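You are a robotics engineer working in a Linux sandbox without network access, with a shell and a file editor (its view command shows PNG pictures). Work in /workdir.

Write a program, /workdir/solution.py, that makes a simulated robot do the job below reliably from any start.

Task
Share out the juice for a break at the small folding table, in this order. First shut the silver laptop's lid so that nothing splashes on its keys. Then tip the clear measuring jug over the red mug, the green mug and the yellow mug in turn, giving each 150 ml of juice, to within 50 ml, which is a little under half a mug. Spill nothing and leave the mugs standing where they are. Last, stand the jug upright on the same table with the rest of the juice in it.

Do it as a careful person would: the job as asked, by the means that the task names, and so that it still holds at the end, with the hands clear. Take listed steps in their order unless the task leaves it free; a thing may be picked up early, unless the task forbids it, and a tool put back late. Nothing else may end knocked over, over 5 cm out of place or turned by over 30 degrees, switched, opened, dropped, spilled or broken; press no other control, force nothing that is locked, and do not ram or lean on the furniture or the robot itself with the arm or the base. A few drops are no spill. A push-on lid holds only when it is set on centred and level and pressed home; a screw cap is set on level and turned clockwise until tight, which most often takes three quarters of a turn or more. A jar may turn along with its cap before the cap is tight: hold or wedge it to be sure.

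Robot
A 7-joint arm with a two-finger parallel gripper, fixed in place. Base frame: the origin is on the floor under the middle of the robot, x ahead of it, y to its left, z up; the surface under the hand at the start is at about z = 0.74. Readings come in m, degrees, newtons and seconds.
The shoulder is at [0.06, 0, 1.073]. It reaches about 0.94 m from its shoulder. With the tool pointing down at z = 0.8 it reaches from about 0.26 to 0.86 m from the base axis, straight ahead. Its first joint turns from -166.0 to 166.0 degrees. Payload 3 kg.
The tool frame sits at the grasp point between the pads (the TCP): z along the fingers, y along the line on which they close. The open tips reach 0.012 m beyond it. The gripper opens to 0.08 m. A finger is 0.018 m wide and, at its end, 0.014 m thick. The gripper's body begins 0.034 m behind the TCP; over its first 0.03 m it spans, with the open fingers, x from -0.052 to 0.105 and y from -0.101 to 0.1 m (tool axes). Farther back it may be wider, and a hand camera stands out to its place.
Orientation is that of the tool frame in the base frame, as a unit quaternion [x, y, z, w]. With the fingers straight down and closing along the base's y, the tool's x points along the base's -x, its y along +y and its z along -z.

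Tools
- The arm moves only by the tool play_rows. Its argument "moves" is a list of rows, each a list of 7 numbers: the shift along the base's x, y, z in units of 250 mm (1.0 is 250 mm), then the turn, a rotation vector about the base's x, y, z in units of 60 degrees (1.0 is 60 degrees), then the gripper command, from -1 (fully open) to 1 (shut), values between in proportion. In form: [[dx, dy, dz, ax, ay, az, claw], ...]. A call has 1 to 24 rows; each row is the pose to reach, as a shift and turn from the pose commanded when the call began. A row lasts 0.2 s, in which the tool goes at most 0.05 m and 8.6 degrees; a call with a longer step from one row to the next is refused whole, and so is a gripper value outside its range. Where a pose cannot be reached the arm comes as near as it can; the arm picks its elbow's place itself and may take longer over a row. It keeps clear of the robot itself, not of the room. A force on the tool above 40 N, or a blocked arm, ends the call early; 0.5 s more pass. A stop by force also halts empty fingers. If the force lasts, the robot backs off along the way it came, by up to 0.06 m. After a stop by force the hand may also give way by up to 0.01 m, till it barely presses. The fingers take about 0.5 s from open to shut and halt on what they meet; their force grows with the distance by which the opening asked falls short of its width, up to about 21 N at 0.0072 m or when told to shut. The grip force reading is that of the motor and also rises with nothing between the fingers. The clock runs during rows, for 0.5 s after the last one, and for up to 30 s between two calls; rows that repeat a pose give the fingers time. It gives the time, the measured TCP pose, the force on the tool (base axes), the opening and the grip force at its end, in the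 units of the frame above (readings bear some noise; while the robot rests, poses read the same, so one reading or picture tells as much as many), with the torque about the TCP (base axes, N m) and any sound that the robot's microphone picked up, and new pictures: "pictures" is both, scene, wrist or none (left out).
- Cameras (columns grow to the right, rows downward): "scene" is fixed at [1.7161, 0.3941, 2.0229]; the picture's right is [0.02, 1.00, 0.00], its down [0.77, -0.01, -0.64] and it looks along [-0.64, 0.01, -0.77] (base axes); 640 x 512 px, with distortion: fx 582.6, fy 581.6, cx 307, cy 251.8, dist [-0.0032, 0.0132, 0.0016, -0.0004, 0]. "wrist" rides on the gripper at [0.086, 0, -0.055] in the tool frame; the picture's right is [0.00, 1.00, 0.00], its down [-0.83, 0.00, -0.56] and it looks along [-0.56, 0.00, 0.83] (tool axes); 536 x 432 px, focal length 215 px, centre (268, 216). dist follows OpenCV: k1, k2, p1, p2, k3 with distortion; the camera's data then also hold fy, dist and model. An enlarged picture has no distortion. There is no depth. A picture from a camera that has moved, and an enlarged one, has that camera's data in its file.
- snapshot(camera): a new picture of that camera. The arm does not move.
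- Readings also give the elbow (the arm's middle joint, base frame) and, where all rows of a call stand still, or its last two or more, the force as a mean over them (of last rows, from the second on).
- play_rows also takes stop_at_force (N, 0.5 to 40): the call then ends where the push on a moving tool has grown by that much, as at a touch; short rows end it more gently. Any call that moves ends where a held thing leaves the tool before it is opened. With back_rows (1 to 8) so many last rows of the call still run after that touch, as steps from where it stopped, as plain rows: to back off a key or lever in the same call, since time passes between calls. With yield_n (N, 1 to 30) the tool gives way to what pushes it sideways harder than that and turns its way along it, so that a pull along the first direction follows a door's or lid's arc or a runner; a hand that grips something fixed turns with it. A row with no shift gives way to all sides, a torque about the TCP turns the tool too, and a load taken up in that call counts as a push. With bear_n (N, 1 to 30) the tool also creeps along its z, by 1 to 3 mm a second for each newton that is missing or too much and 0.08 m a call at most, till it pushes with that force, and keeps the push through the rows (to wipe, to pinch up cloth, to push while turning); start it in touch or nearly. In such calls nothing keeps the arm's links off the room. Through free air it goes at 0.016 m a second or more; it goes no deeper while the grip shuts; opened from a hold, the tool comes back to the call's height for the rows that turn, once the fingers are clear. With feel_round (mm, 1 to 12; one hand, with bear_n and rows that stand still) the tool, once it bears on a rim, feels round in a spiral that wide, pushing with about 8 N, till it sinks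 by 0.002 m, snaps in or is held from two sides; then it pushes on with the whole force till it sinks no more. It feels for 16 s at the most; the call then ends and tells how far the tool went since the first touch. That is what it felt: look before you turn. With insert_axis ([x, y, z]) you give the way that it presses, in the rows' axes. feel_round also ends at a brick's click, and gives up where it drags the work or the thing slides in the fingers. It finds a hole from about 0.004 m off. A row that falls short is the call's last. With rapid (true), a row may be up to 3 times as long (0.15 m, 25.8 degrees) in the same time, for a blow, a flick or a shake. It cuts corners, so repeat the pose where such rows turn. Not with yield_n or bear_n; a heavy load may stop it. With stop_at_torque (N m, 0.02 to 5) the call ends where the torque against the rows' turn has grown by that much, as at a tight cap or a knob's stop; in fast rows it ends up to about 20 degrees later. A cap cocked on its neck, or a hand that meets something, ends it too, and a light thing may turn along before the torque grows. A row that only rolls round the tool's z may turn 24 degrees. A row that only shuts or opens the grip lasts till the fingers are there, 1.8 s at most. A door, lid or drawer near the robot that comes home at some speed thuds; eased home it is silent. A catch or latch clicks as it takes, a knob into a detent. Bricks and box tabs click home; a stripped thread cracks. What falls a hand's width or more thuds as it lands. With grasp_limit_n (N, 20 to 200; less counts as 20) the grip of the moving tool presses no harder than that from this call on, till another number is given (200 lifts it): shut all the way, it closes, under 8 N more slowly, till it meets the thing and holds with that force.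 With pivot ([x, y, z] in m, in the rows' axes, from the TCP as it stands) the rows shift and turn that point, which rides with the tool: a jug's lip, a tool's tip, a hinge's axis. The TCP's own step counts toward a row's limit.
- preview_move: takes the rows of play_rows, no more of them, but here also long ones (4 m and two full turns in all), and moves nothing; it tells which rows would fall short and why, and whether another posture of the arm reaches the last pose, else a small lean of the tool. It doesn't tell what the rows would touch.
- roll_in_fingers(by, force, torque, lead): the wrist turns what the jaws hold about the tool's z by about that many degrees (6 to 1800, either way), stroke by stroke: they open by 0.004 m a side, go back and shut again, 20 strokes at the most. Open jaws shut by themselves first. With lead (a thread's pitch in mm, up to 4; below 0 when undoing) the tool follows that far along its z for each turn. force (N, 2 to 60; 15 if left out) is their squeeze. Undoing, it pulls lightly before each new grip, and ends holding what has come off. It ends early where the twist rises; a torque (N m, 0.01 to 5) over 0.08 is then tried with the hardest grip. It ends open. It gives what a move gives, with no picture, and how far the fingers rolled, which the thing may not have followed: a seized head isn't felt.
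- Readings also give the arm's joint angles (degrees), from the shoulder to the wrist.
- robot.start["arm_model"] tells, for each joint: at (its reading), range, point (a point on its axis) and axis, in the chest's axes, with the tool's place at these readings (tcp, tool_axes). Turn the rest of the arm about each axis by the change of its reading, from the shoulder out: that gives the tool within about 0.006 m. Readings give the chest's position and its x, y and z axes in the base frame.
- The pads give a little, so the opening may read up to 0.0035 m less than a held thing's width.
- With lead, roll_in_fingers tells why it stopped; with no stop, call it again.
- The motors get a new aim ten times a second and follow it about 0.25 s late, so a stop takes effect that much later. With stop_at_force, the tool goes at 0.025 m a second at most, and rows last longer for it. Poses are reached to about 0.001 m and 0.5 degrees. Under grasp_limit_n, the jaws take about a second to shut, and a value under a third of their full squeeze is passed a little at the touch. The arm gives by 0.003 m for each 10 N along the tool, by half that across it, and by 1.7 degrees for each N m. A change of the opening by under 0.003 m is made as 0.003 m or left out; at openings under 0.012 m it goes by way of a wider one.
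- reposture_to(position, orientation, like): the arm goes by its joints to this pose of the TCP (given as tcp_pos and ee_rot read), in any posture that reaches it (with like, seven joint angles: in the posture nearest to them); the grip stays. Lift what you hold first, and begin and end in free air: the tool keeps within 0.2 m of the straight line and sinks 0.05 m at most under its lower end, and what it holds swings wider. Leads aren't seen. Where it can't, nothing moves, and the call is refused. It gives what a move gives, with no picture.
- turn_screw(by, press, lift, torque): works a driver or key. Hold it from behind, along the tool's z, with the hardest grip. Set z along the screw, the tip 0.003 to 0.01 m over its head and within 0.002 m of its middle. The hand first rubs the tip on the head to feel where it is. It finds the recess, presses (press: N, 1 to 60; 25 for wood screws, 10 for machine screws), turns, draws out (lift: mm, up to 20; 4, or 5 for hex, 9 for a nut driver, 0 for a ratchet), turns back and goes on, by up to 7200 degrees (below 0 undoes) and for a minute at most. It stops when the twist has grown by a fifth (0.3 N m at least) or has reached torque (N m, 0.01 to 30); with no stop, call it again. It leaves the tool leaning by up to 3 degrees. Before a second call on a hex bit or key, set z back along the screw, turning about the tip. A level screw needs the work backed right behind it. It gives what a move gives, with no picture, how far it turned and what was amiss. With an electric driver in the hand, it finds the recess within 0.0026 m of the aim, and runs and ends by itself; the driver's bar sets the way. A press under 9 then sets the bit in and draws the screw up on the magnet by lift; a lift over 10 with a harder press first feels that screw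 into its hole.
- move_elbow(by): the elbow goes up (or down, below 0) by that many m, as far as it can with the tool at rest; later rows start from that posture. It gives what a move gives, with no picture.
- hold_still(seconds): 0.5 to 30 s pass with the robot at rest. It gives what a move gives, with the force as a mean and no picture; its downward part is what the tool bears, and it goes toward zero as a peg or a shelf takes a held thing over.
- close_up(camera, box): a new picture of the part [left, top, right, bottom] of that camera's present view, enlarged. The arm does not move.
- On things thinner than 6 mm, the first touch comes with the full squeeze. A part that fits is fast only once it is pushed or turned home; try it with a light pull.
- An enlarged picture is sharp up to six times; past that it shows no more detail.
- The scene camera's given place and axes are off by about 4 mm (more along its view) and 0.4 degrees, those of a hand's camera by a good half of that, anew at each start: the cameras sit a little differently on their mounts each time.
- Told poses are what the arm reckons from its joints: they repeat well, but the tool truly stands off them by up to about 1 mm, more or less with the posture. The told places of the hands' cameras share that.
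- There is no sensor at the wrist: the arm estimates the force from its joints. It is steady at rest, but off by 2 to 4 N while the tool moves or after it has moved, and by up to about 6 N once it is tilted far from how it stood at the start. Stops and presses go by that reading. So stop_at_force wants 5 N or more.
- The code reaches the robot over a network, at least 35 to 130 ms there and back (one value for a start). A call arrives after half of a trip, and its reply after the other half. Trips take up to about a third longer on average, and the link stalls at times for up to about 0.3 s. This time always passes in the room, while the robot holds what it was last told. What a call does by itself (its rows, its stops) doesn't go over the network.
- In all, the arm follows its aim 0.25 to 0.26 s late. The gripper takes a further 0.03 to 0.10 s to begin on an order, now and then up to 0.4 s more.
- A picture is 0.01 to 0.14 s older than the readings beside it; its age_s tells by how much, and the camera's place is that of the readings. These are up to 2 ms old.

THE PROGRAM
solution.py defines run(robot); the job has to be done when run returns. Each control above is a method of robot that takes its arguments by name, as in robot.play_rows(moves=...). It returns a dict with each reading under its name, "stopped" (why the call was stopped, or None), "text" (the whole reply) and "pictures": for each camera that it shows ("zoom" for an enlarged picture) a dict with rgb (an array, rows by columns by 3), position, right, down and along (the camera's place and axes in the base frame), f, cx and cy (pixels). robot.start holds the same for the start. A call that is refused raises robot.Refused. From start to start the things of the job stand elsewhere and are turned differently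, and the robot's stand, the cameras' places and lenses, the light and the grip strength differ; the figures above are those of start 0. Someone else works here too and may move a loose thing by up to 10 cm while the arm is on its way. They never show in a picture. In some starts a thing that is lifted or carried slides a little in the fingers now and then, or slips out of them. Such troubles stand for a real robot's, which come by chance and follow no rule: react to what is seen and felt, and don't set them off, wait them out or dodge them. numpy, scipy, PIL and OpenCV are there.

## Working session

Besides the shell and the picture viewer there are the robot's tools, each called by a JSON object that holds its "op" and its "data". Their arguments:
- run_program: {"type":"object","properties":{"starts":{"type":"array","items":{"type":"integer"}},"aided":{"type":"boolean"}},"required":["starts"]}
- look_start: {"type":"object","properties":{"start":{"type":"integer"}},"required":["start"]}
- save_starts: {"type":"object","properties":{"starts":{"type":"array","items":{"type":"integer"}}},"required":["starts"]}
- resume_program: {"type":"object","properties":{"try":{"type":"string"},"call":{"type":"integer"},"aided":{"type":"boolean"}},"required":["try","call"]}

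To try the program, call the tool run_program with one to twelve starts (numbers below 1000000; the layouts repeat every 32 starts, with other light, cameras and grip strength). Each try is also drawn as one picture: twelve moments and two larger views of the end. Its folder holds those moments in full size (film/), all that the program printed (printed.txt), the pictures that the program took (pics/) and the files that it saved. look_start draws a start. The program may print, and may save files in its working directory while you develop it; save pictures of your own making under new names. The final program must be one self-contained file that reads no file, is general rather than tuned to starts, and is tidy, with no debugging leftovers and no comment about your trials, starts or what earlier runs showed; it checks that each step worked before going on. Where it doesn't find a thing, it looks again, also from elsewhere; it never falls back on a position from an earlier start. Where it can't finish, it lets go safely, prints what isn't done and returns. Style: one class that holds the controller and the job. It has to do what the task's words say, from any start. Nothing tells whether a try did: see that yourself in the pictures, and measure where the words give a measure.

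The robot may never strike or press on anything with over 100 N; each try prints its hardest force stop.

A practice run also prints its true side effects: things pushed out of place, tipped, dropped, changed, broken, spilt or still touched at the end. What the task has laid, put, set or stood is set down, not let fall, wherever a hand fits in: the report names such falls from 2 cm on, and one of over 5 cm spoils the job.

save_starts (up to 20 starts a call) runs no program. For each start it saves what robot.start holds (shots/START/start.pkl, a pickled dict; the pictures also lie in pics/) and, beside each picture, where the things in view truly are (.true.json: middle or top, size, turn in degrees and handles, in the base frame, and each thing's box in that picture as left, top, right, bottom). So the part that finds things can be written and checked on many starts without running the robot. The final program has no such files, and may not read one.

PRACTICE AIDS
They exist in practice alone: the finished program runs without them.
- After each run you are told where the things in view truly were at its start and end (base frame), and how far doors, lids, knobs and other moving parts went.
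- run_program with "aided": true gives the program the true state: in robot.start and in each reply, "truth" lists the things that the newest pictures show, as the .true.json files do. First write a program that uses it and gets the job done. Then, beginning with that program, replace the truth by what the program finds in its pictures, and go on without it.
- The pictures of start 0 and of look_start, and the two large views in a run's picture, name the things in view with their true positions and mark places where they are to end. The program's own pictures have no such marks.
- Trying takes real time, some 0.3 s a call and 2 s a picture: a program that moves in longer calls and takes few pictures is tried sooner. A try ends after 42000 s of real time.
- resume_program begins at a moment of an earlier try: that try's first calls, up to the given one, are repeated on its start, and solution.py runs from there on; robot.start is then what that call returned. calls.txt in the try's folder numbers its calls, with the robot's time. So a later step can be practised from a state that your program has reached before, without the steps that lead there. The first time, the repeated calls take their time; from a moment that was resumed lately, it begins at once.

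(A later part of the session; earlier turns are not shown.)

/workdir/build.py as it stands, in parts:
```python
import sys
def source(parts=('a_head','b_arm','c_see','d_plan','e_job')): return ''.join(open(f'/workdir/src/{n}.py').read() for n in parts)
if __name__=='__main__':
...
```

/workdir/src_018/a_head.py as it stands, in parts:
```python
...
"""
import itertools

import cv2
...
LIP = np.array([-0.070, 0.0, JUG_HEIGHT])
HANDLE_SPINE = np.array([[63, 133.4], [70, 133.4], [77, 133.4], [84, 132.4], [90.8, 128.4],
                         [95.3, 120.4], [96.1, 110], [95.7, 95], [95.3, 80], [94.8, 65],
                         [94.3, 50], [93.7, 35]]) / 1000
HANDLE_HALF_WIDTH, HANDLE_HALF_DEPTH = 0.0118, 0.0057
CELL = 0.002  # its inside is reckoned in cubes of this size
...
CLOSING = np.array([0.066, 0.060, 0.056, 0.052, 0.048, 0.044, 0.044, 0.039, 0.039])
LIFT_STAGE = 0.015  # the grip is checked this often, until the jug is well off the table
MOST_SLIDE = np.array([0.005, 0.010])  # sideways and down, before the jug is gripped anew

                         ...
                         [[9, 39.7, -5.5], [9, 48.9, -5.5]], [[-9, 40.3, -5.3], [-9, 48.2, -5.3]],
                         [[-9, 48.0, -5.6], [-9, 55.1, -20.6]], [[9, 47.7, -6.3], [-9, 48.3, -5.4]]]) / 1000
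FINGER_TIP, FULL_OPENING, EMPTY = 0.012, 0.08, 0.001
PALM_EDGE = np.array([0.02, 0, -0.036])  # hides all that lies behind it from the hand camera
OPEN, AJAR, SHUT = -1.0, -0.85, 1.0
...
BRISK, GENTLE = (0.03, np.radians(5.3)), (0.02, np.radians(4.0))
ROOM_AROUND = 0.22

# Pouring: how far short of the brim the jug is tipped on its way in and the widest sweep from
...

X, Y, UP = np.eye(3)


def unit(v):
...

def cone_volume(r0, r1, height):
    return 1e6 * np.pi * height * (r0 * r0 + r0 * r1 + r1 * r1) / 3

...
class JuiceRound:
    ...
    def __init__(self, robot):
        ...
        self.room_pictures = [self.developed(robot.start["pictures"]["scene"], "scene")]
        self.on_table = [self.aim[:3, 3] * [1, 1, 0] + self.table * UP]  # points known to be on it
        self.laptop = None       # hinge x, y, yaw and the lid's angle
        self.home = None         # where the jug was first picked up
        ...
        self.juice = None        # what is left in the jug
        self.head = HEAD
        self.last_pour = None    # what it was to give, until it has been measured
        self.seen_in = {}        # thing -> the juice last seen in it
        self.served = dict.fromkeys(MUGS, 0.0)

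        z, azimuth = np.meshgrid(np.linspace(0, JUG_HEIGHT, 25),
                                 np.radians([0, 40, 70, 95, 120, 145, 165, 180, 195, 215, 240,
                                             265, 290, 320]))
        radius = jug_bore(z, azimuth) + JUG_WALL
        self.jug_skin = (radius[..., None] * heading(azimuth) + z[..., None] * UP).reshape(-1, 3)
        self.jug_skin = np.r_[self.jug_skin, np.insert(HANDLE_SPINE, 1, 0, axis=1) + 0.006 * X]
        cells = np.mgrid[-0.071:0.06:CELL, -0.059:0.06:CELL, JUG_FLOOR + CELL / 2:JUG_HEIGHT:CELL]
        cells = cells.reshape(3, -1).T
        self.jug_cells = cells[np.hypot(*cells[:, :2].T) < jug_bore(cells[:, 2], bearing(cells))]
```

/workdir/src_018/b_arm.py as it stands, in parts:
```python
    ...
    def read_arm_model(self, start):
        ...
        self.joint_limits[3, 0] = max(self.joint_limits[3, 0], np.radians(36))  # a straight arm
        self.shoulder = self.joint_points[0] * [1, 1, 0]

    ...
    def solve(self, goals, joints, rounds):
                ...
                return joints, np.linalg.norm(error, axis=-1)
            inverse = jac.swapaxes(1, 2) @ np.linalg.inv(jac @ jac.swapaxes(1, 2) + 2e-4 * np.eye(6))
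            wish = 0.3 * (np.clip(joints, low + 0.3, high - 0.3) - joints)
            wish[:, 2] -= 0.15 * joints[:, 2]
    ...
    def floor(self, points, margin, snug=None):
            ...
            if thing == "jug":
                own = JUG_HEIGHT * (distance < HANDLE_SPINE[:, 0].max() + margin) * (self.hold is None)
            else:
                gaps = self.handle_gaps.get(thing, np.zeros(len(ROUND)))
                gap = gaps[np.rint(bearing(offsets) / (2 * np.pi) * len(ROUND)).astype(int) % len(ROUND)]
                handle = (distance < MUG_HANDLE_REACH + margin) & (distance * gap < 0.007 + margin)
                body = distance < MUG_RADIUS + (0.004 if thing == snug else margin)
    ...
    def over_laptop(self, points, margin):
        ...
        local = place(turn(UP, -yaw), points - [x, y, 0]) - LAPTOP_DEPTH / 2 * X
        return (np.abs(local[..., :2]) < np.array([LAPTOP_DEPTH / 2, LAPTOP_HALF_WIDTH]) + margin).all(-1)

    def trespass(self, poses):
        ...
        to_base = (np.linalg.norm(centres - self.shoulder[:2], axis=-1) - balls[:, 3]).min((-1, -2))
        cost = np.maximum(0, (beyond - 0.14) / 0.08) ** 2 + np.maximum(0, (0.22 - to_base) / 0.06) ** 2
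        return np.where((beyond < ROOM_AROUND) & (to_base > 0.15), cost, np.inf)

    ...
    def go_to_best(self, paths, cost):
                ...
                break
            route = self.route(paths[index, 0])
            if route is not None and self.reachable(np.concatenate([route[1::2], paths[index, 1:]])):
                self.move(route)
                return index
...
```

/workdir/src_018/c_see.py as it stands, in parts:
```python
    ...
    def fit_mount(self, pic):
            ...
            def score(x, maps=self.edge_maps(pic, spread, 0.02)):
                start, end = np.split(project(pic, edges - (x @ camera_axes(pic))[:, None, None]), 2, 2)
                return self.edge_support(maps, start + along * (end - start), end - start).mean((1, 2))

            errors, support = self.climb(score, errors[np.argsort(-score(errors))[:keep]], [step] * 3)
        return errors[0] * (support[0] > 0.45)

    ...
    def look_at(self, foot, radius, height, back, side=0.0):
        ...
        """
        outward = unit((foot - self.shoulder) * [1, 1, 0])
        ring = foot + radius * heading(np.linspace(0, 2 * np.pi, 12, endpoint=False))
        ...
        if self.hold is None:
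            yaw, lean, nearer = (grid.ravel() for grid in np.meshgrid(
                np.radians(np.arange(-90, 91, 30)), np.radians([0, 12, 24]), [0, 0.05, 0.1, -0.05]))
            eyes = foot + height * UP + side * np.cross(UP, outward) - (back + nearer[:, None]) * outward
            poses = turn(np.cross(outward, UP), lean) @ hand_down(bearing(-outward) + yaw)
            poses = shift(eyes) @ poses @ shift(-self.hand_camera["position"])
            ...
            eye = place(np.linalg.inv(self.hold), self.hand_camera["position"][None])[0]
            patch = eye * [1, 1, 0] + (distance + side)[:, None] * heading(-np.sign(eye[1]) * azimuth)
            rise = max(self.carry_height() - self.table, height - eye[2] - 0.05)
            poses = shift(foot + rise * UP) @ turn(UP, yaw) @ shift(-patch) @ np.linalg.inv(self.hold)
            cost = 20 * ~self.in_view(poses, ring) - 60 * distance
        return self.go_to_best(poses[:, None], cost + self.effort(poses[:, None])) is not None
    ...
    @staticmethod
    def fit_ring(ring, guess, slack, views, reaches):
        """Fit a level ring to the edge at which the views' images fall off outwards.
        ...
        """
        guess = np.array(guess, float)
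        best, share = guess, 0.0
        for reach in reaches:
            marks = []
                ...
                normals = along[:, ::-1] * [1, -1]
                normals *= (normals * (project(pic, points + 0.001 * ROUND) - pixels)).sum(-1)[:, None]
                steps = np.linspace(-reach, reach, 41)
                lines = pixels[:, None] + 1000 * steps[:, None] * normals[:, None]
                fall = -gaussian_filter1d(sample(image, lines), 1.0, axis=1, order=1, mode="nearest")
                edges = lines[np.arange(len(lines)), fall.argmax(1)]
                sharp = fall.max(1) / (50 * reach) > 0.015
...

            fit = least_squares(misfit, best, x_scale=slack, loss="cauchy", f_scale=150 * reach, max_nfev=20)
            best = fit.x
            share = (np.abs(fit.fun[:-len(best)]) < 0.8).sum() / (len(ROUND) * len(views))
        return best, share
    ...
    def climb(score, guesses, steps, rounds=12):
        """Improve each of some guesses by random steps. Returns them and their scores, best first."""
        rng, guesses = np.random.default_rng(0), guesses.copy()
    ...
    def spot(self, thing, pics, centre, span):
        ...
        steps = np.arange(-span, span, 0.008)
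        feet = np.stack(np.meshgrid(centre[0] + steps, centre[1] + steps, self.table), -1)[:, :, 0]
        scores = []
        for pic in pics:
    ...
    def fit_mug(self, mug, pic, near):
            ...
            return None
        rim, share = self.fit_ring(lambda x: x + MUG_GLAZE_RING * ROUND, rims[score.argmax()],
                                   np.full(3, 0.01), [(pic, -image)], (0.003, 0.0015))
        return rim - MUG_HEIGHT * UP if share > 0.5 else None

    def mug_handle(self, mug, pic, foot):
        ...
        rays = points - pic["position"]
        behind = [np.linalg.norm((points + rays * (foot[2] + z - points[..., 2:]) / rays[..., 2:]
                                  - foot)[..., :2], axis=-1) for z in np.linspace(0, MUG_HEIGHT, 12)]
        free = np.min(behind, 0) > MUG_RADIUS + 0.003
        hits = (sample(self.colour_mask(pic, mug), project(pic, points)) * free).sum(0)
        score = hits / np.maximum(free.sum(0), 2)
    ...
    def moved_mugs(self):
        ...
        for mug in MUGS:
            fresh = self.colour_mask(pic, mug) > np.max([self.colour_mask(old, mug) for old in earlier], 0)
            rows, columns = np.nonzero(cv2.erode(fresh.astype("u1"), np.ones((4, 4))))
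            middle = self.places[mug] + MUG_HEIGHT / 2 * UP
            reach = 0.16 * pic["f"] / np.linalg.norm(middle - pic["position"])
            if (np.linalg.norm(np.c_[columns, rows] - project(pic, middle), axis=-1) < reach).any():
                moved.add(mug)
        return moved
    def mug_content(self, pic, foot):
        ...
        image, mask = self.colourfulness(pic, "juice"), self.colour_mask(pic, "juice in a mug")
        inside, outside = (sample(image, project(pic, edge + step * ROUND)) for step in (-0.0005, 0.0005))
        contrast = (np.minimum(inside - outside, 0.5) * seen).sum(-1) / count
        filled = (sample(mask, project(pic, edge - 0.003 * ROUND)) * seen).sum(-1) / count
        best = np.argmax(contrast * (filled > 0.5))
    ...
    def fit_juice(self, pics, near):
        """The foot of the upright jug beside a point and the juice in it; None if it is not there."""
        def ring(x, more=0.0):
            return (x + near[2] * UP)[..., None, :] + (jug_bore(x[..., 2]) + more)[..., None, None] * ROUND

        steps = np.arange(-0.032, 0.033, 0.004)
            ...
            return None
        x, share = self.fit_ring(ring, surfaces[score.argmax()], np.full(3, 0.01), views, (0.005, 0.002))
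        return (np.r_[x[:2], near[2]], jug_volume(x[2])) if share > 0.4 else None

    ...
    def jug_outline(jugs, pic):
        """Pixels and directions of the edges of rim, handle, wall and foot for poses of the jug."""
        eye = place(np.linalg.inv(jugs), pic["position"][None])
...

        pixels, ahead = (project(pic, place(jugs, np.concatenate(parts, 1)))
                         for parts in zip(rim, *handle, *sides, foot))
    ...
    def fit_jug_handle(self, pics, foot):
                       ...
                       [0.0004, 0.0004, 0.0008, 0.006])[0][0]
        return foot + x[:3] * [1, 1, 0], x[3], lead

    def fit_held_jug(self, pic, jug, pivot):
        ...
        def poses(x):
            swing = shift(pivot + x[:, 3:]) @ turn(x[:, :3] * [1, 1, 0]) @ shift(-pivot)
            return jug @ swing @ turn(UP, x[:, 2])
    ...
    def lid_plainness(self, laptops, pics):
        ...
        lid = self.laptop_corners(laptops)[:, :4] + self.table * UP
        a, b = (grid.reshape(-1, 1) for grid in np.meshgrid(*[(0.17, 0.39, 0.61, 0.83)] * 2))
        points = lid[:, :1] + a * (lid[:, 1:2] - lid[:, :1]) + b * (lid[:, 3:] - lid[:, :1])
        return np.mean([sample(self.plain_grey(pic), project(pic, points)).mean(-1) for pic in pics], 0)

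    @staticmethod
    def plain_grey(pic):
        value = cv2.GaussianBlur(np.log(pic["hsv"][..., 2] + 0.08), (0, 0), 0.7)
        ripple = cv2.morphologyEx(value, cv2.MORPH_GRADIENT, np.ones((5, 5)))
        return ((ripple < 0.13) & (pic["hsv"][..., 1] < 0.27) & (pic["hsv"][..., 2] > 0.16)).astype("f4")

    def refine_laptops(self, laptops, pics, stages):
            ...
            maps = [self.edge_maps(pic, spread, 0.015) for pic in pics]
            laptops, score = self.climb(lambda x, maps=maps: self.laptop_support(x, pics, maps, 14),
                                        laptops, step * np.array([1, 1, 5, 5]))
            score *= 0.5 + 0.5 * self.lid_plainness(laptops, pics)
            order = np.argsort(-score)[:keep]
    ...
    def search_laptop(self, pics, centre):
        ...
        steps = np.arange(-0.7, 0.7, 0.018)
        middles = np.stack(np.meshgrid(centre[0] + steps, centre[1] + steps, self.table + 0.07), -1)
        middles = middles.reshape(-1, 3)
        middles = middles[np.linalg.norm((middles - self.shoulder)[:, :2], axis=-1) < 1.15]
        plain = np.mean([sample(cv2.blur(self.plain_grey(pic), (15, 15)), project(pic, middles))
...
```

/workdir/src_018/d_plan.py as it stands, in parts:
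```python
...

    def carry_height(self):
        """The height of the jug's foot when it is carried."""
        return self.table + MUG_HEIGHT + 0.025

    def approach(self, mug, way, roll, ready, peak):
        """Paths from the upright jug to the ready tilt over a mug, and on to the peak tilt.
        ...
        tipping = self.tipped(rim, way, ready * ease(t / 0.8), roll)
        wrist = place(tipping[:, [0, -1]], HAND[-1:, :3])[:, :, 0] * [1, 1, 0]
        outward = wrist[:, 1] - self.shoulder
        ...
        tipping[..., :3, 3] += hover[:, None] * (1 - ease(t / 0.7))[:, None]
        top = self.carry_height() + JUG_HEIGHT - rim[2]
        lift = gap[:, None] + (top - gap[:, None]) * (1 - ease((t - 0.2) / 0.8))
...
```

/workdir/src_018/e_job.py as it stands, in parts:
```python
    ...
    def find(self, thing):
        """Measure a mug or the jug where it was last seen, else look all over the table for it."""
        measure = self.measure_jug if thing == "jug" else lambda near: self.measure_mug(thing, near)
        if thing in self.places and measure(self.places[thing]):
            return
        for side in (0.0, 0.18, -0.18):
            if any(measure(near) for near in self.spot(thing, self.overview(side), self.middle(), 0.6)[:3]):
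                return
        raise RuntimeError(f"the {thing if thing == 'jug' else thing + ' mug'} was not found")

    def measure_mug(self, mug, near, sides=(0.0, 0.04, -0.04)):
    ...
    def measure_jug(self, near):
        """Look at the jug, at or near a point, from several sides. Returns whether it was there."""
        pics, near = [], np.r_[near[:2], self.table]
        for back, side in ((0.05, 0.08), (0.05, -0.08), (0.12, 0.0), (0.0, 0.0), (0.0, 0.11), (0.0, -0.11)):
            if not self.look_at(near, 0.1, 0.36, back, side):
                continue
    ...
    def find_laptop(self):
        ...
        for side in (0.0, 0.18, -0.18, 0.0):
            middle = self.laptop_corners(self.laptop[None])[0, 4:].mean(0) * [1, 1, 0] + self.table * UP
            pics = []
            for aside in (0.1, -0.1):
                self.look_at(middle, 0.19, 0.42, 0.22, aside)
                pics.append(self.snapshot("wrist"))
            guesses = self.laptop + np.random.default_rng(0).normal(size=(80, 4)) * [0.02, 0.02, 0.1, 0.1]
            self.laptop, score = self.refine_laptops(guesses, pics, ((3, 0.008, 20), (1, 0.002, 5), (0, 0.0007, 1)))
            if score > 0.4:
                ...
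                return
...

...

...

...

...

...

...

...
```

```bash
cd /workdir && cat > /tmp/tidy.py <<'EOF'
import sys; sys.path.insert(0,'/workdir')
from sub import sub
sub('src/a_head.py', [
("""                         [[9, 48.0, -5.6]""" if False else """                         [[-9, 48.0, -5.6], [-9, 55.1, -20.6]], [[9, 47.7, -6.3], [-9, 48.3, -5.4]]]) / 1000
""", """                         [[-9, 48.0, -5.6], [-9, 55.1, -20.6]],
                         [[9, 47.7, -6.3], [-9, 48.3, -5.4]]]) / 1000
"""),
("""LIFT_STAGE = 0.015  # the grip is checked this often, until the jug is well off the table
""", """CARRY_HEIGHT = MUG_HEIGHT + 0.025  # of the jug's foot over the table
LIFT_STAGES = 8  # the grip is checked after each
"""),
("""ROOM_AROUND = 0.22
""", """ROOM_AROUND = 0.22  # how far the hand may stray beyond the things on the table
"""),
("""        self.on_table = [self.aim[:3, 3] * [1, 1, 0] + self.table * UP]  # points known to be on it
""", """        self.on_table = [self.aim[:3, 3] * LEVEL + self.table * UP]  # points known to be on it
"""),
("""X, Y, UP = np.eye(3)
""", """X, Y, UP = np.eye(3)
LEVEL = X + Y  # keeps the level part of a vector
"""),
("""        self.head = HEAD
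        self.last_pour = None    # what it was to give, until it has been measured
""", """        self.head = HEAD         # corrected by what each pour gives
        self.last_pour = None    # what it was to give, until it has been measured
"""),
("""        self.served = dict.fromkeys(MUGS, 0.0)

        z, azimuth = np.meshgrid(np.linspace(0, JUG_HEIGHT, 25),
                                 np.radians([0, 40, 70, 95, 120, 145, 165, 180, 195, 215, 240,
                                             265, 290, 320]))
        radius = jug_bore(z, azimuth) + JUG_WALL
        self.jug_skin = (radius[..., None] * heading(azimuth) + z[..., None] * UP).reshape(-1, 3)
        self.jug_skin = np.r_[self.jug_skin, np.insert(HANDLE_SPINE, 1, 0, axis=1) + 0.006 * X]
        cells = np.mgrid[-0.071:0.06:CELL, -0.059:0.06:CELL, JUG_FLOOR + CELL / 2:JUG_HEIGHT:CELL]
        cells = cells.reshape(3, -1).T
        self.jug_cells = cells[np.hypot(*cells[:, :2].T) < jug_bore(cells[:, 2], bearing(cells))]
""", """        self.served = dict.fromkeys(MUGS, 0.0)
        self.jug_skin, self.jug_cells = jug_skin(), jug_cells()
"""),
("""def cone_volume(r0, r1, height):
""", '''def jug_wall(z, azimuth, depth=JUG_WALL):
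    """Points at a depth in the jug's wall, from the inside."""
    radius = jug_bore(z, azimuth) + depth
    return radius[..., None] * heading(azimuth) + np.asarray(z)[..., None] * UP


def jug_skin():
    """Points all over the jug's outside."""
    azimuths = np.radians([0, 40, 70, 95, 120, 145, 165, 180, 195, 215, 240, 265, 290, 320])
    wall = jug_wall(*grid(np.linspace(0, JUG_HEIGHT, 25), azimuths).T)
    return np.r_[wall, HANDLE_SPINE + 0.006 * X]


def jug_cells():
    """The middles of the cubes that fill the jug."""
    cells = grid(np.arange(-0.071, 0.06, CELL), np.arange(-0.059, 0.06, CELL),
                 np.arange(JUG_FLOOR + CELL / 2, JUG_HEIGHT, CELL))
    return cells[np.hypot(*cells[:, :2].T) < jug_bore(cells[:, 2], bearing(cells))]


def cone_volume(r0, r1, height):
'''),
(("HANDLE_SPINE = np.array(", "HANDLE_HALF_WIDTH, "), """HANDLE_SPINE = np.array([[63, 0, 133.4], [70, 0, 133.4], [77, 0, 133.4], [84, 0, 132.4],
                         [90.8, 0, 128.4], [95.3, 0, 120.4], [96.1, 0, 110], [95.7, 0, 95],
                         [95.3, 0, 80], [94.8, 0, 65], [94.3, 0, 50], [93.7, 0, 35]]) / 1000
"""),
])
sub('src/b_arm.py', [
("self.joint_points[0] * [1, 1, 0]", "self.joint_points[0] * LEVEL"),
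("""            inverse = jac.swapaxes(1, 2) @ np.linalg.inv(jac @ jac.swapaxes(1, 2) + 2e-4 * np.eye(6))
""", """            transposed = jac.swapaxes(1, 2)
            inverse = transposed @ np.linalg.inv(jac @ transposed + 2e-4 * np.eye(6))
"""),
("""                own = JUG_HEIGHT * (distance < HANDLE_SPINE[:, 0].max() + margin) * (self.hold is None)
""", """                near = distance < HANDLE_SPINE[:, 0].max() + margin
                own = JUG_HEIGHT * near * (self.hold is None)
"""),
("""                gaps = self.handle_gaps.get(thing, np.zeros(len(ROUND)))
                gap = gaps[np.rint(bearing(offsets) / (2 * np.pi) * len(ROUND)).astype(int) % len(ROUND)]
""", """                sector = np.rint(bearing(offsets) / (2 * np.pi) * len(ROUND)).astype(int)
                gap = self.handle_gaps.get(thing, np.zeros(len(ROUND)))[sector % len(ROUND)]
"""),
("""        return (np.abs(local[..., :2]) < np.array([LAPTOP_DEPTH / 2, LAPTOP_HALF_WIDTH]) + margin).all(-1)
""", """        return (np.abs(local[..., :2]) - margin < [LAPTOP_DEPTH / 2, LAPTOP_HALF_WIDTH]).all(-1)
"""),
("""        cost = np.maximum(0, (beyond - 0.14) / 0.08) ** 2 + np.maximum(0, (0.22 - to_base) / 0.06) ** 2
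""", """        cost = (np.maximum(0, (beyond - 0.14) / 0.08) ** 2
                + np.maximum(0, (0.22 - to_base) / 0.06) ** 2)
"""),
("""            route = self.route(paths[index, 0])
            if route is not None and self.reachable(np.concatenate([route[1::2], paths[index, 1:]])):
""", """            route, onward = self.route(paths[index, 0]), paths[index, 1:]
            if route is not None and self.reachable(np.concatenate([route[1::2], onward])):
"""),
])
sub('src/c_see.py', [
("""                start, end = np.split(project(pic, edges - (x @ camera_axes(pic))[:, None, None]), 2, 2)
                return self.edge_support(maps, start + along * (end - start), end - start).mean((1, 2))

            errors, support = self.climb(score, errors[np.argsort(-score(errors))[:keep]], [step] * 3)
""", """                ends = project(pic, edges - (x @ camera_axes(pic))[:, None, None])
                start, line = ends[:, :, :1], np.diff(ends, axis=2)
                return self.edge_support(maps, start + along * line, line).mean((1, 2))

            errors = errors[np.argsort(-score(errors))[:keep]]
            errors, support = self.climb(score, errors, [step] * 3)
"""),
("outward = unit((foot - self.shoulder) * [1, 1, 0])", "outward = unit((foot - self.shoulder) * LEVEL)"),
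("""            yaw, lean, nearer = (grid.ravel() for grid in np.meshgrid(
                np.radians(np.arange(-90, 91, 30)), np.radians([0, 12, 24]), [0, 0.05, 0.1, -0.05]))
            eyes = foot + height * UP + side * np.cross(UP, outward) - (back + nearer[:, None]) * outward
""", """            yaw, lean, nearer = grid(np.radians(np.arange(-90, 91, 30)), np.radians([0, 12, 24]),
                                     (0, 0.05, 0.1, -0.05)).T
            eyes = (foot + height * UP + side * np.cross(UP, outward)
                    - (back + nearer[:, None]) * outward)
"""),
("""            patch = eye * [1, 1, 0] + (distance + side)[:, None] * heading(-np.sign(eye[1]) * azimuth)
            rise = max(self.carry_height() - self.table, height - eye[2] - 0.05)
            poses = shift(foot + rise * UP) @ turn(UP, yaw) @ shift(-patch) @ np.linalg.inv(self.hold)
""", """            patch = eye * LEVEL + (distance + side)[:, None] * heading(-np.sign(eye[1]) * azimuth)
            rise = max(CARRY_HEIGHT, height - eye[2] - 0.05)
            jugs = shift(foot + rise * UP) @ turn(UP, yaw) @ shift(-patch)
            poses = jugs @ np.linalg.inv(self.hold)
"""),
("""                normals *= (normals * (project(pic, points + 0.001 * ROUND) - pixels)).sum(-1)[:, None]
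""", """                outward = project(pic, points + 0.001 * ROUND) - pixels
                normals *= (normals * outward).sum(-1)[:, None]
"""),
("""                fall = -gaussian_filter1d(sample(image, lines), 1.0, axis=1, order=1, mode="nearest")
""", """                fall = -gaussian_filter1d(sample(image, lines), 1.0, order=1, mode="nearest")
"""),
("""            fit = least_squares(misfit, best, x_scale=slack, loss="cauchy", f_scale=150 * reach, max_nfev=20)
""", """            fit = least_squares(misfit, best, x_scale=slack, loss="cauchy", f_scale=150 * reach,
                                max_nfev=20)
"""),
('"""Improve each of some guesses by random steps. Returns them and their scores, best first."""',
 '"""Improve some guesses by random steps. Returns them and their scores, best first."""'),
("""        behind = [np.linalg.norm((points + rays * (foot[2] + z - points[..., 2:]) / rays[..., 2:]
                                  - foot)[..., :2], axis=-1) for z in np.linspace(0, MUG_HEIGHT, 12)]
        free = np.min(behind, 0) > MUG_RADIUS + 0.003
""", """        in_line = np.array([points + rays * (foot[2] + z - points[..., 2:]) / rays[..., 2:]
                            for z in np.linspace(0, MUG_HEIGHT, 12)])
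        free = np.linalg.norm((in_line - foot)[..., :2], axis=-1).min(0) > MUG_RADIUS + 0.003
"""),
("""            fresh = self.colour_mask(pic, mug) > np.max([self.colour_mask(old, mug) for old in earlier], 0)
""", """            before = np.max([self.colour_mask(old, mug) for old in earlier], 0)
            fresh = self.colour_mask(pic, mug) > before
"""),
("""            if (np.linalg.norm(np.c_[columns, rows] - project(pic, middle), axis=-1) < reach).any():
""", """            if (np.hypot(*(np.c_[columns, rows] - project(pic, middle)).T) < reach).any():
"""),
("""        inside, outside = (sample(image, project(pic, edge + step * ROUND)) for step in (-0.0005, 0.0005))
""", """        inside, outside = (sample(image, project(pic, edge + step * ROUND))
                           for step in (-0.0005, 0.0005))
"""),
('''        """The foot of the upright jug beside a point and the juice in it; None if it is not there."""
        def ring(x, more=0.0):
            return (x + near[2] * UP)[..., None, :] + (jug_bore(x[..., 2]) + more)[..., None, None] * ROUND
''', '''        """The foot of the upright jug near a point and the juice in it; None if not there."""
        def ring(x, more=0.0):
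            radius = jug_bore(x[..., 2]) + more
            return (x + near[2] * UP)[..., None, :] + radius[..., None, None] * ROUND
'''),
("""        x, share = self.fit_ring(ring, surfaces[score.argmax()], np.full(3, 0.01), views, (0.005, 0.002))
""", """        x, share = self.fit_ring(ring, surfaces[score.argmax()], views, (0.005, 0.002))
"""),
("""        rim, share = self.fit_ring(lambda x: x + MUG_GLAZE_RING * ROUND, rims[score.argmax()],
                                   np.full(3, 0.01), [(pic, -image)], (0.003, 0.0015))
""", """        rim, share = self.fit_ring(lambda x: x + MUG_GLAZE_RING * ROUND, rims[score.argmax()],
                                   [(pic, -image)], (0.003, 0.0015))
"""),
("def fit_ring(ring, guess, slack, views, reaches):", "def fit_ring(ring, guess, views, reaches, slack=0.01):"),
("""        guess = np.array(guess, float)
        best, share = guess, 0.0
""", """        best, share = guess, 0.0
"""),
(("        \"\"\"Pixels and directions of the edges of rim, handle", "        pixels, ahead = (project("), '''        """Pixels and directions of the edges of rim, handle, wall and foot for jug poses."""
        eye = place(np.linalg.inv(jugs), pic["position"][None])

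        azimuth = np.pi + np.radians(np.r_[-170:-45:8, -42:43:3, 50:171:8]) + 0 * eye[..., 0]
        rim = [jug_wall(JUG_HEIGHT, azimuth + step, JUG_WALL / 2) for step in (0, 0.01)]

        spine, along = HANDLE_SPINE, unit(np.gradient(HANDLE_SPINE, axis=0))
        deep, normal = np.cross(along, Y), unit(np.cross(along, spine - eye))
        a = HANDLE_HALF_WIDTH * normal[..., 1:2]
        b = HANDLE_HALF_DEPTH * (normal * deep).sum(-1, keepdims=True)
        offset = (HANDLE_HALF_WIDTH * a * Y + HANDLE_HALF_DEPTH * b * deep) / np.hypot(a, b)
        handle = [(edge, edge + 0.001 * along) for edge in (spine + offset, spine - offset)]

        radius = jug_bore(eye[..., 2]) + JUG_WALL
        graze = np.arccos(np.minimum(radius / np.hypot(eye[..., 0], eye[..., 1]), 1))
        z = np.linspace(0.01, 0.1, 7)
        sides = [(jug_wall(z, azimuth), jug_wall(z + 0.001, azimuth))
                 for azimuth in (bearing(eye) + graze, bearing(eye) - graze)]
        azimuth = bearing(eye) + graze * np.linspace(-0.9, 0.9, 10)
        foot = jug_wall(0.002, azimuth), jug_wall(0.002, azimuth + 0.01)

'''),
("return foot + x[:3] * [1, 1, 0], x[3], lead", "return foot + x[:3] * LEVEL, x[3], lead"),
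("turn(x[:, :3] * [1, 1, 0])", "turn(x[:, :3] * LEVEL)"),
("""        a, b = (grid.reshape(-1, 1) for grid in np.meshgrid(*[(0.17, 0.39, 0.61, 0.83)] * 2))
""", """        a, b = grid(*[(0.17, 0.39, 0.61, 0.83)] * 2).T[..., None]
"""),
("""        return np.mean([sample(self.plain_grey(pic), project(pic, points)).mean(-1) for pic in pics], 0)
""", """        shares = [sample(self.plain_grey(pic), project(pic, points)).mean(-1) for pic in pics]
        return np.mean(shares, 0)
"""),
("""        value = cv2.GaussianBlur(np.log(pic["hsv"][..., 2] + 0.08), (0, 0), 0.7)
        ripple = cv2.morphologyEx(value, cv2.MORPH_GRADIENT, np.ones((5, 5)))
        return ((ripple < 0.13) & (pic["hsv"][..., 1] < 0.27) & (pic["hsv"][..., 2] > 0.16)).astype("f4")
""", """        _, saturation, value = np.moveaxis(pic["hsv"], -1, 0)
        shade = cv2.GaussianBlur(np.log(value + 0.08), (0, 0), 0.7)
        ripple = cv2.morphologyEx(shade, cv2.MORPH_GRADIENT, np.ones((5, 5)))
        return ((ripple < 0.13) & (saturation < 0.27) & (value > 0.16)).astype("f4")
"""),
("""            laptops, score = self.climb(lambda x, maps=maps: self.laptop_support(x, pics, maps, 14),
                                        laptops, step * np.array([1, 1, 5, 5]))
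""", """            support = functools.partial(self.laptop_support, pics=pics, maps=maps, count=14)
            laptops, score = self.climb(support, laptops, step * np.array([1, 1, 5, 5]))
"""),
("""        middles = np.stack(np.meshgrid(centre[0] + steps, centre[1] + steps, self.table + 0.07), -1)
        middles = middles.reshape(-1, 3)
""", """        middles = grid(centre[0] + steps, centre[1] + steps, [self.table + 0.07])
"""),
("""        feet = np.stack(np.meshgrid(centre[0] + steps, centre[1] + steps, self.table), -1)[:, :, 0]
""", """        feet = grid(centre[0] + steps, centre[1] + steps, [self.table]).reshape(len(steps), -1, 3)
"""),
])
sub('src/a_head.py', [("import itertools\n", "import functools\nimport itertools\n")])
sub('src/d_plan.py', [
('''    def carry_height(self):
        """The height of the jug's foot when it is carried."""
        return self.table + MUG_HEIGHT + 0.025

''', ''),
("[:, :, 0] * [1, 1, 0]", "[:, :, 0] * LEVEL"),
("top = self.carry_height() + JUG_HEIGHT - rim[2]", "top = CARRY_HEIGHT + JUG_HEIGHT - MUG_HEIGHT"),
])
sub('src/e_job.py', [
("""        measure = self.measure_jug if thing == "jug" else lambda near: self.measure_mug(thing, near)
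""", """        name, measure = "jug", self.measure_jug
        if thing in MUGS:
            name, measure = f"{thing} mug", functools.partial(self.measure_mug, thing)
"""),
("""            if any(measure(near) for near in self.spot(thing, self.overview(side), self.middle(), 0.6)[:3]):
                return
        raise RuntimeError(f"the {thing if thing == 'jug' else thing + ' mug'} was not found")
""", """            likely = self.spot(thing, self.overview(side), self.middle(), 0.6)
            if any(measure(near) for near in likely[:3]):
                return
        raise RuntimeError(f"the {name} was not found")
"""),
('"""Look at the jug, at or near a point, from several sides. Returns whether it was there."""',
 '"""Look at the jug near a point from several sides. Returns whether it was there."""'),
("""        for back, side in ((0.05, 0.08), (0.05, -0.08), (0.12, 0.0), (0.0, 0.0), (0.0, 0.11), (0.0, -0.11)):
""", """        for back, side in ((0.05, 0.08), (0.05, -0.08), (0.12, 0), (0, 0), (0, 0.11), (0, -0.11)):
"""),
("""            middle = self.laptop_corners(self.laptop[None])[0, 4:].mean(0) * [1, 1, 0] + self.table * UP
            pics = []
            for aside in (0.1, -0.1):
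                self.look_at(middle, 0.19, 0.42, 0.22, aside)
                pics.append(self.snapshot("wrist"))
            guesses = self.laptop + np.random.default_rng(0).normal(size=(80, 4)) * [0.02, 0.02, 0.1, 0.1]
            self.laptop, score = self.refine_laptops(guesses, pics, ((3, 0.008, 20), (1, 0.002, 5), (0, 0.0007, 1)))
""", """            middle = self.laptop_corners(self.laptop[None])[0, 4:].mean(0)
            pics = []
            for aside in (0.1, -0.1):
                self.look_at(middle * LEVEL + self.table * UP, 0.19, 0.42, 0.22, aside)
                pics.append(self.snapshot("wrist"))
            scatter = np.random.default_rng(0).normal(size=(80, 4)) * [0.02, 0.02, 0.1, 0.1]
            stages = ((3, 0.008, 20), (1, 0.002, 5), (0, 0.0007, 1))
            self.laptop, score = self.refine_laptops(self.laptop + scatter, pics, stages)
"""),
(("        hinge, front, across = np.array([x, y", "    def shut_laptop("), """        hinge, front = np.array([x, y, self.table + HINGE_HEIGHT]), heading(yaw)
        radius, aside, roll, lean = grid((0.185, 0.15), (0, -0.05, 0.05, -0.1, 0.1),
                                         np.radians(np.arange(-90, 91, 30)),
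                                         np.radians([0, 14, 28])).T
        angles = np.r_[angle + 0.15, np.linspace(angle + 0.15, 0, 8)][:, None]
        tips = (hinge + aside[:, None, None] * np.cross(UP, front) + (LID_FACE + FINGER_TIP) * UP
                + radius[:, None, None] * (np.cos(angles) * front + np.sin(angles) * UP))
        tips[:, 0, 2] += 0.07
        outward = unit((tips[:, -1] - self.shoulder) * LEVEL)
        hands = turn(np.cross(outward, UP), lean) @ hand_down(bearing(-outward) + roll)
        paths = shift(tips) @ hands[:, None]
        balls = place(paths, HAND[:, :3])
        floor = np.maximum(self.floor(balls, 0.055), self.table + 0.03)
        gap = (balls[..., 2] - HAND[:, 3] - floor).min((1, 2))
        cost = (self.effort(paths) + 5 * np.abs(aside) + 30 * (0.185 - radius)
                + 60 * np.maximum(0, 0.03 - gap))
        return paths, np.where(gap > 0.005, cost, np.inf)

"""),
(("    def shut_laptop(", "    # ------------------------------------------------------------------ holding"), '''    def press_lid(self, path):
        """Follow the lid down its arc, then creep on until the fingers sink no further."""
        stopped = self.glide(path, (0.008, 1.0))
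        for _ in range(10):
            before = self.reading["tcp_pos"][2]
            stopped = stopped or self.glide(shift(-0.004 * UP) @ self.aim, (0.0006, 1.0))
            height = self.reading["tcp_pos"][2]
            sunk, above = before - height, height - path[-1, 2, 3]
            if stopped or above < -0.008 or (sunk < 0.0008 and above < 0.005):
                return

    def shut_laptop(self):
        """Press the lid down until it is seen to be shut."""
        for _ in range(4):
            self.find_laptop()
            if self.laptop[3] < np.radians(3):
                return
            paths, cost = self.lid_paths()
            self.claw = SHUT
            index = self.go_to_best(paths, cost)
            if index is None:
                raise RuntimeError("the laptop's lid is out of reach")
            self.move(paths[index, 1])
            self.press_lid(paths[index, 2:])
            self.move(shift((paths[index, 0, 2, 3] - self.aim[2, 3]) * UP) @ self.aim)
            self.claw = OPEN
            self.laptop[3] = 0.0
        raise RuntimeError("the laptop's lid does not stay shut")

'''),
("""            stages = shift(np.outer(LIFT_STAGE * np.arange(1, 6), UP)) @ grasp
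            if all(not self.glide(stage, (0.004, 1.0)) and self.hold_is_sound() for stage in stages):
                self.move(shift((self.carry_height() - self.table) * UP) @ grasp, (0.008, 1.0))
                self.claw = SHUT
""", """            stages = shift(np.linspace(0, CARRY_HEIGHT * UP, LIFT_STAGES + 1)[1:]) @ grasp
            if all(not self.glide(pose, (0.004, 1.0)) and self.hold_is_sound() for pose in stages):
                self.claw = SHUT
"""),
("""    def pick_up_jug(self):
""", '''    def pick_up_jug(self):
        """Come down on the jug's handle, making sure on the way that it is still there."""
'''),
("inward = unit((self.middle() - self.home) * [1, 1, 0])", "inward = unit((self.middle() - self.home) * LEVEL)"),
("np.outer([self.carry_height() - self.table, 0.025, -0.008], UP)", "np.outer([CARRY_HEIGHT, 0.025, -0.008], UP)"),
("""    def put_jug_back(self):
""", '''    def put_jug_back(self):
        """Stand the jug on the table and see that it is upright there."""
'''),
('"""Tip about this much into a mug, unless a mug or the hold has shifted on the way there."""',
 '"""Tip about this much into a mug, unless a mug or the hold shifts on the way there."""'),
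("""            rows = pouring @ np.linalg.inv(between(hold, self.hold, ease(np.arange(1, ROWS + 1) / 4)))
""", """            holds = between(hold, self.hold, ease(np.arange(1, ROWS + 1) / 4))
            rows = pouring @ np.linalg.inv(holds)
"""),
("""    def serve(self, mug):
""", '''    def serve(self, mug):
        """Pour and measure until a mug has its share, gripping the jug anew as need be."""
'''),
("""                    self.pour(mug, (TOP_UP_TO if self.served[mug] else SERVING) - self.served[mug])
""", """                    goal = TOP_UP_TO if self.served[mug] else SERVING
                    self.pour(mug, goal - self.served[mug])
"""),
("""    def succeeds(self, action, *arguments):
""", '''    def succeeds(self, action, *arguments):
        """Do something, and tell what went wrong if it fails."""
'''),
(("    def run(self):", "\n\ndef run(robot)"), '''    def run(self):
        """Take the steps in their order, up to the first that cannot be done, and report."""
        steps = [("find the things on the table", self.survey),
                 ("shut the laptop", self.shut_laptop),
                 *[(f"fill the {mug} mug", self.serve, mug) for mug in MUGS],
                 ("stand the jug on the table", self.put_jug_back)]
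        while steps and self.attempt(*steps[0][1:]):
            steps.pop(0)
        for mug, amount in self.served.items():
            note = "" if abs(amount - SERVING) <= TOLERANCE else ", which is not what was asked"
            print(f"The {mug} mug holds about {amount:.0f} ml{note}.")
        undone = "; ".join(step[0] for step in steps)
        print(f"Not done: {undone}." if undone else "All steps are done.")
'''),
])
EOF
python /tmp/tidy.py && python build.py && awk 'length>100{print FNR": "length": "$0}' solution.py; grep -n "\[1, 1, 0\]\|carry_height\|np.insert" solution.py; python -c "import ast;ast.parse(open('solution.py').read())"; cat t_plan.py | head -50
```

```text
import pickle, json, time, sys
import build; src=build.source()
exec(src)
class R: pass
def setup(s):
    r=R(); r.start=pickle.load(open(f'shots/{s}/start.pkl','rb')); J=JuiceRound(r)
    T=json.load(open(f'shots/{s}/pics/000_scene.true.json'))['things']; names=iter(MUGS)
    for t in T:
        if t['name'] in('mug','measuring jug'):
            n='jug' if t['name']!='mug' else next(names); a=np.radians(t['yaw'])
            J.places[n]=np.r_[t['centre'][:2],.74]-(.015 if n=='jug' else .019)*heading(a)
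            if n=='jug': J.jug_handle=a
            else: J.handle_gaps[n]=np.abs(wrap(bearing(ROUND)-a))
        if t['name']=='laptop lid':
            d=np.array(t['handles'][0])-t['pivot']; J.laptop=np.r_[t['pivot'][:2],bearing(d),0]
            for sg in(1,-1): J.on_table.append(np.array(t['pivot'])+sg*.155*np.array(t['axis']))
    J.juice=610; return J
if __name__=='__main__':
  for s in map(int,sys.argv[1:]) if sys.argv[1:] else range(32):
    J=setup(s); t0=time.time(); G,c=J.grasp_options(); t1=time.time()-t0
    paths=np.stack([shift(.1*UP)@G,G,shift(.125*UP)@G],1); e=J.effort(paths); k=(c+e).argmin()
    jug=J.jug_pose(); J.hold=np.linalg.inv(G[k])@jug; J.home=J.places['jug']; J.moved_mugs=set; o=''; v=610
    best=[]; J.go_to_best=lambda p,c:(best.append((c.min(),np.isfinite(c).sum())),None)[1]
    for m in MUGS:
        way,roll,P,gap,own=J.pour_options(m,*J.tilts_for(v,150)); v-=150; own=own+J.strain(P,J.posture_for(P[:,0]))+J.trespass(P); i=own.argmin()
        J.look_at(J.places[m],.045,.3,.04)
        o+=f' | {np.hypot(*(J.places[m]-J.shoulder)[:2]):.2f} r{np.degrees(roll[i]):.0f} g{gap[i,1:].mean()*1e3:.0f} c{own[i]:.1f} n{np.isfinite(own).sum()} L{best[-1][0]+9.6:.1f}'
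    try: J.stand_jug()
    except RuntimeError: pass
    print(s,k,o,f'stand {best[-1][0]:.1f} {best[-1][1]}',f'{t1:.0f}s')
```

```bash
cd /workdir && cat t4.py | head -30; cat > t16.py <<'EOF'
import pickle, json, ast, re, numpy as np
def load(d):
    ns={}; exec(''.join(open(f'{d}/{n}.py').read() for n in ('a_head','b_arm','c_see','d_plan','e_job')),ns); return ns
A,B=load('src_018'),load('src')
class R: pass
def same(n,a,b):
    a=np.concatenate([np.ravel(x) for x in a]) if isinstance(a,(tuple,list)) else np.ravel(a); b=np.concatenate([np.ravel(x) for x in b]) if isinstance(b,(tuple,list)) else np.ravel(b)
    a=np.nan_to_num(a.astype(float),posinf=1e9); b=np.nan_to_num(b.astype(float),posinf=1e9)
    print(n,a.shape==b.shape and float(np.abs(a-b).max()),end=' | ')
for s in (0,5):
    out=[]
    for ns in (A,B):
        r=R(); r.start=pickle.load(open(f'shots/{s}/start.pkl','rb')); J=ns['JuiceRound'](r); o={}
        T=json.load(open(f'shots/{s}/pics/000_scene.true.json'))['things']; names=iter(ns['MUGS'])
        for t in T:
            if t['name'] in('mug','measuring jug'):
                n='jug' if t['name']!='mug' else next(names); a=np.radians(t['yaw'])
                J.places[n]=np.r_[t['centre'][:2],.74]-(.015 if n=='jug' else .019)*ns['heading'](a)
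                if n=='jug': J.jug_handle=a
                else: J.handle_gaps[n]=np.abs(ns['wrap'](ns['bearing'](ns['ROUND'])-a))
        pics=[J.developed(p,n) for n,p in r.start['pictures'].items()]
        o['mount']=J.mount_error; o['cap']=[J.capacity(50,.1,.003),len(J.jug_cells)]; o['skin']=np.sort(J.jug_skin,0)
        J.laptop=J.search_laptop(pics,J.middle())[0]; o['laptop']=J.laptop
        o['spot']=[J.spot(m,pics,J.middle(),.6) for m in ('red','green','yellow','jug')]
        p,c=J.lid_paths(); o['lid']=[p[c.argmin()],np.sort(c)]
        o['handle']=J.mug_handle('red',pics[1],J.places['red'])
        o['outline']=J.jug_outline(J.jug_pose()[None],pics[1])
        f=J.fit_juice(pics[1:],J.places['jug']); o['juice']=f or 0
        f=J.fit_mug('yellow',pics[1],J.places['yellow']); o['mug']=0 if f is None else f
        J.juice=610; G,c=J.grasp_options(); o['grasp']=[G,c]
        best=[]; J.go_to_best=lambda p,c:(best.append([p[c.argmin()],np.sort(c)]),None)[1]
        J.look_at(J.places['red'],.045,.3,.04); o['look']=best[-1]
        J.hold=np.linalg.inv(G[0])@J.jug_pose(); J.home=J.places['jug']; J.moved_mugs=set
        J.look_at(J.places['red'],.045,.3,.04); o['look2']=best[-1]
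        try: J.stand_jug()
        except RuntimeError: o['stand']=best[-1]
        o['pour']=J.pour_options('green',*J.tilts_for(460,150))
        out.append(o)
    for k in out[0]: same(k,out[0][k],out[1][k])
    print()
src=open('solution.py').read(); t=ast.parse(src)
defs=[n.name for n in ast.walk(t) if isinstance(n,ast.FunctionDef)]+[n.id for n in ast.walk(t) if isinstance(n,ast.Name) and isinstance(n.ctx,ast.Store)]+[n.attr for n in ast.walk(t) if isinstance(n,ast.Attribute) and isinstance(n.ctx,ast.Store)]+[a.arg for a in ast.walk(t) if isinstance(a,ast.arg)]
print('used once:',[d for d in set(defs) if len(re.findall(r'\b'+d+r'\b',src))<2])
import builtins
known=set(defs)|set(dir(builtins))|{a.asname or a.name for n in ast.walk(t) if isinstance(n,(ast.Import,ast.ImportFrom)) for a in n.names}|{'JuiceRound','trouble'}
print('undefined:',{n.id for n in ast.walk(t) if isinstance(n,ast.Name)}-known)
print('attrs:',{n.attr for n in ast.walk(t) if isinstance(n,ast.Attribute) and isinstance(n.value,ast.Name) and n.value.id=='self'}-set(defs))
for f in ast.walk(t):
    if isinstance(f,ast.FunctionDef):
        st={n.id for n in ast.walk(f) if isinstance(n,ast.Name) and isinstance(n.ctx,ast.Store)}|{a.arg for a in f.args.args}; ld={n.id for n in ast.walk(f) if isinstance(n,ast.Name) and isinstance(n.ctx,ast.Load)}
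        if st-ld-{'_'}: print('unused in',f.name,st-ld-{'_'})
EOF
time python t16.py
```

```text
from t_plan import *
from lib import load_pic
from tools_sheet import sheet
import glob
def pic(J,run,n):
    calls=[int(l.split()[0]) for l in open(f'runs/{run}/calls.txt') if l.split()[-1] in('snapshot','close_up')]
    b=sorted(f for f in glob.glob(f'runs/{run}/pics/*.png') if '/000_' not in f)[calls.index(n)][:-4]
    return J.developed(load_pic(b),'scene' if b.endswith('scene') else 'wrist')
def bgr(p): return np.clip(p['colour'][...,::-1]*255,0,255).astype('u1').copy()
def dots(im,px,c=(255,0,0)):
    for u,v in px.reshape(-1,2):
        if abs(u)<2000 and abs(v)<2000: cv2.circle(im,(int(round(u)),int(round(v))),0,c,-1)
    return im
if __name__=='__main__':
    J=setup(0); ims=[]
    for n in (38,41,57,129,134,138):
        p=pic(J,'010_start0',n); im=bgr(p)
        if n<130: dots(im,project(p,J.juice_body(shift(J.places['jug']),.08)))
        m=J.colour_mask(p,'juice'); c=np.clip(J.colourfulness(p,'juice'),0,1)
        ims+=[im,(np.dstack([c,c,np.maximum(c,m)])*255).astype('u1')]
    sheet(ims,4,'v/a.png',.85)
def tool(J,p):
    h=J.hand_camera; T=np.eye(4); T[:3,:3]=Rotation.from_matrix(camera_axes(p).T@np.linalg.inv(camera_axes(h).T)).as_matrix(); T[:3,3]=p['position']-T[:3,:3]@h['position']; return T
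mount 0.0 | cap 4.547473508864641e-13 | skin 0.0 | laptop 0.0 | spot 0.0 | lid 0.0 | handle 0.0 | outline 0.0 | juice 0.0 | mug 0.0 | grasp 1.3322676295501878e-14 | look 0.0 | look2 0.0 | stand 0.0 | pour 1.2434497875801753e-14 | 
mount 0.0 | cap 4.547473508864641e-13 | skin 0.0 | laptop 0.0 | spot 0.0 | lid 0.0 | handle 0.0 | outline 0.0 | juice 0.0 | mug 0.0 | grasp 1.0658141036401503e-14 | look 0.0 | look2 0.0 | stand 0.0 | pour 1.1546319456101628e-14 | 
used once: ['__init__']
undefined: set()
attrs: set()
real	0m34.465s
user	0m35.514s
sys	0m0.865s
```

```bash
cd /workdir && python - <<'EOF'
from sub import sub
sub('src/e_job.py',[("except (RuntimeError, self.robot.Refused) as trouble:","except (RuntimeError, ValueError, self.robot.Refused) as trouble:")])
EOF
python build.py && wc -l solution.py && md5sum solution.py && grep -n -i -E "truth|open\(|pickle|LOG|start [0-9]|trial|earlier run" solution.py
```

```text
1429 solution.py
cc0daf8ac733700a70e75c9236603c3e  solution.py
610:        image = cv2.GaussianBlur(np.log(pic["colour"] + 0.08), (0, 0), 0.8)
684:            trials = guesses[:, None] + rng.normal(size=(len(guesses), 24, len(steps))) * steps
685:            tried = score(trials.reshape(-1, len(steps))).reshape(len(guesses), -1)
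687:            guesses[better] = trials[better, tried.argmax(1)[better]]
869:                return support[:, seen].mean(-1) - 0.01 * np.log1p((x / likely) ** 2).sum(-1)
914:        shade = cv2.GaussianBlur(np.log(value + 0.08), (0, 0), 0.7)
915:        ripple = cv2.morphologyEx(shade, cv2.MORPH_GRADIENT, np.ones((5, 5)))
```

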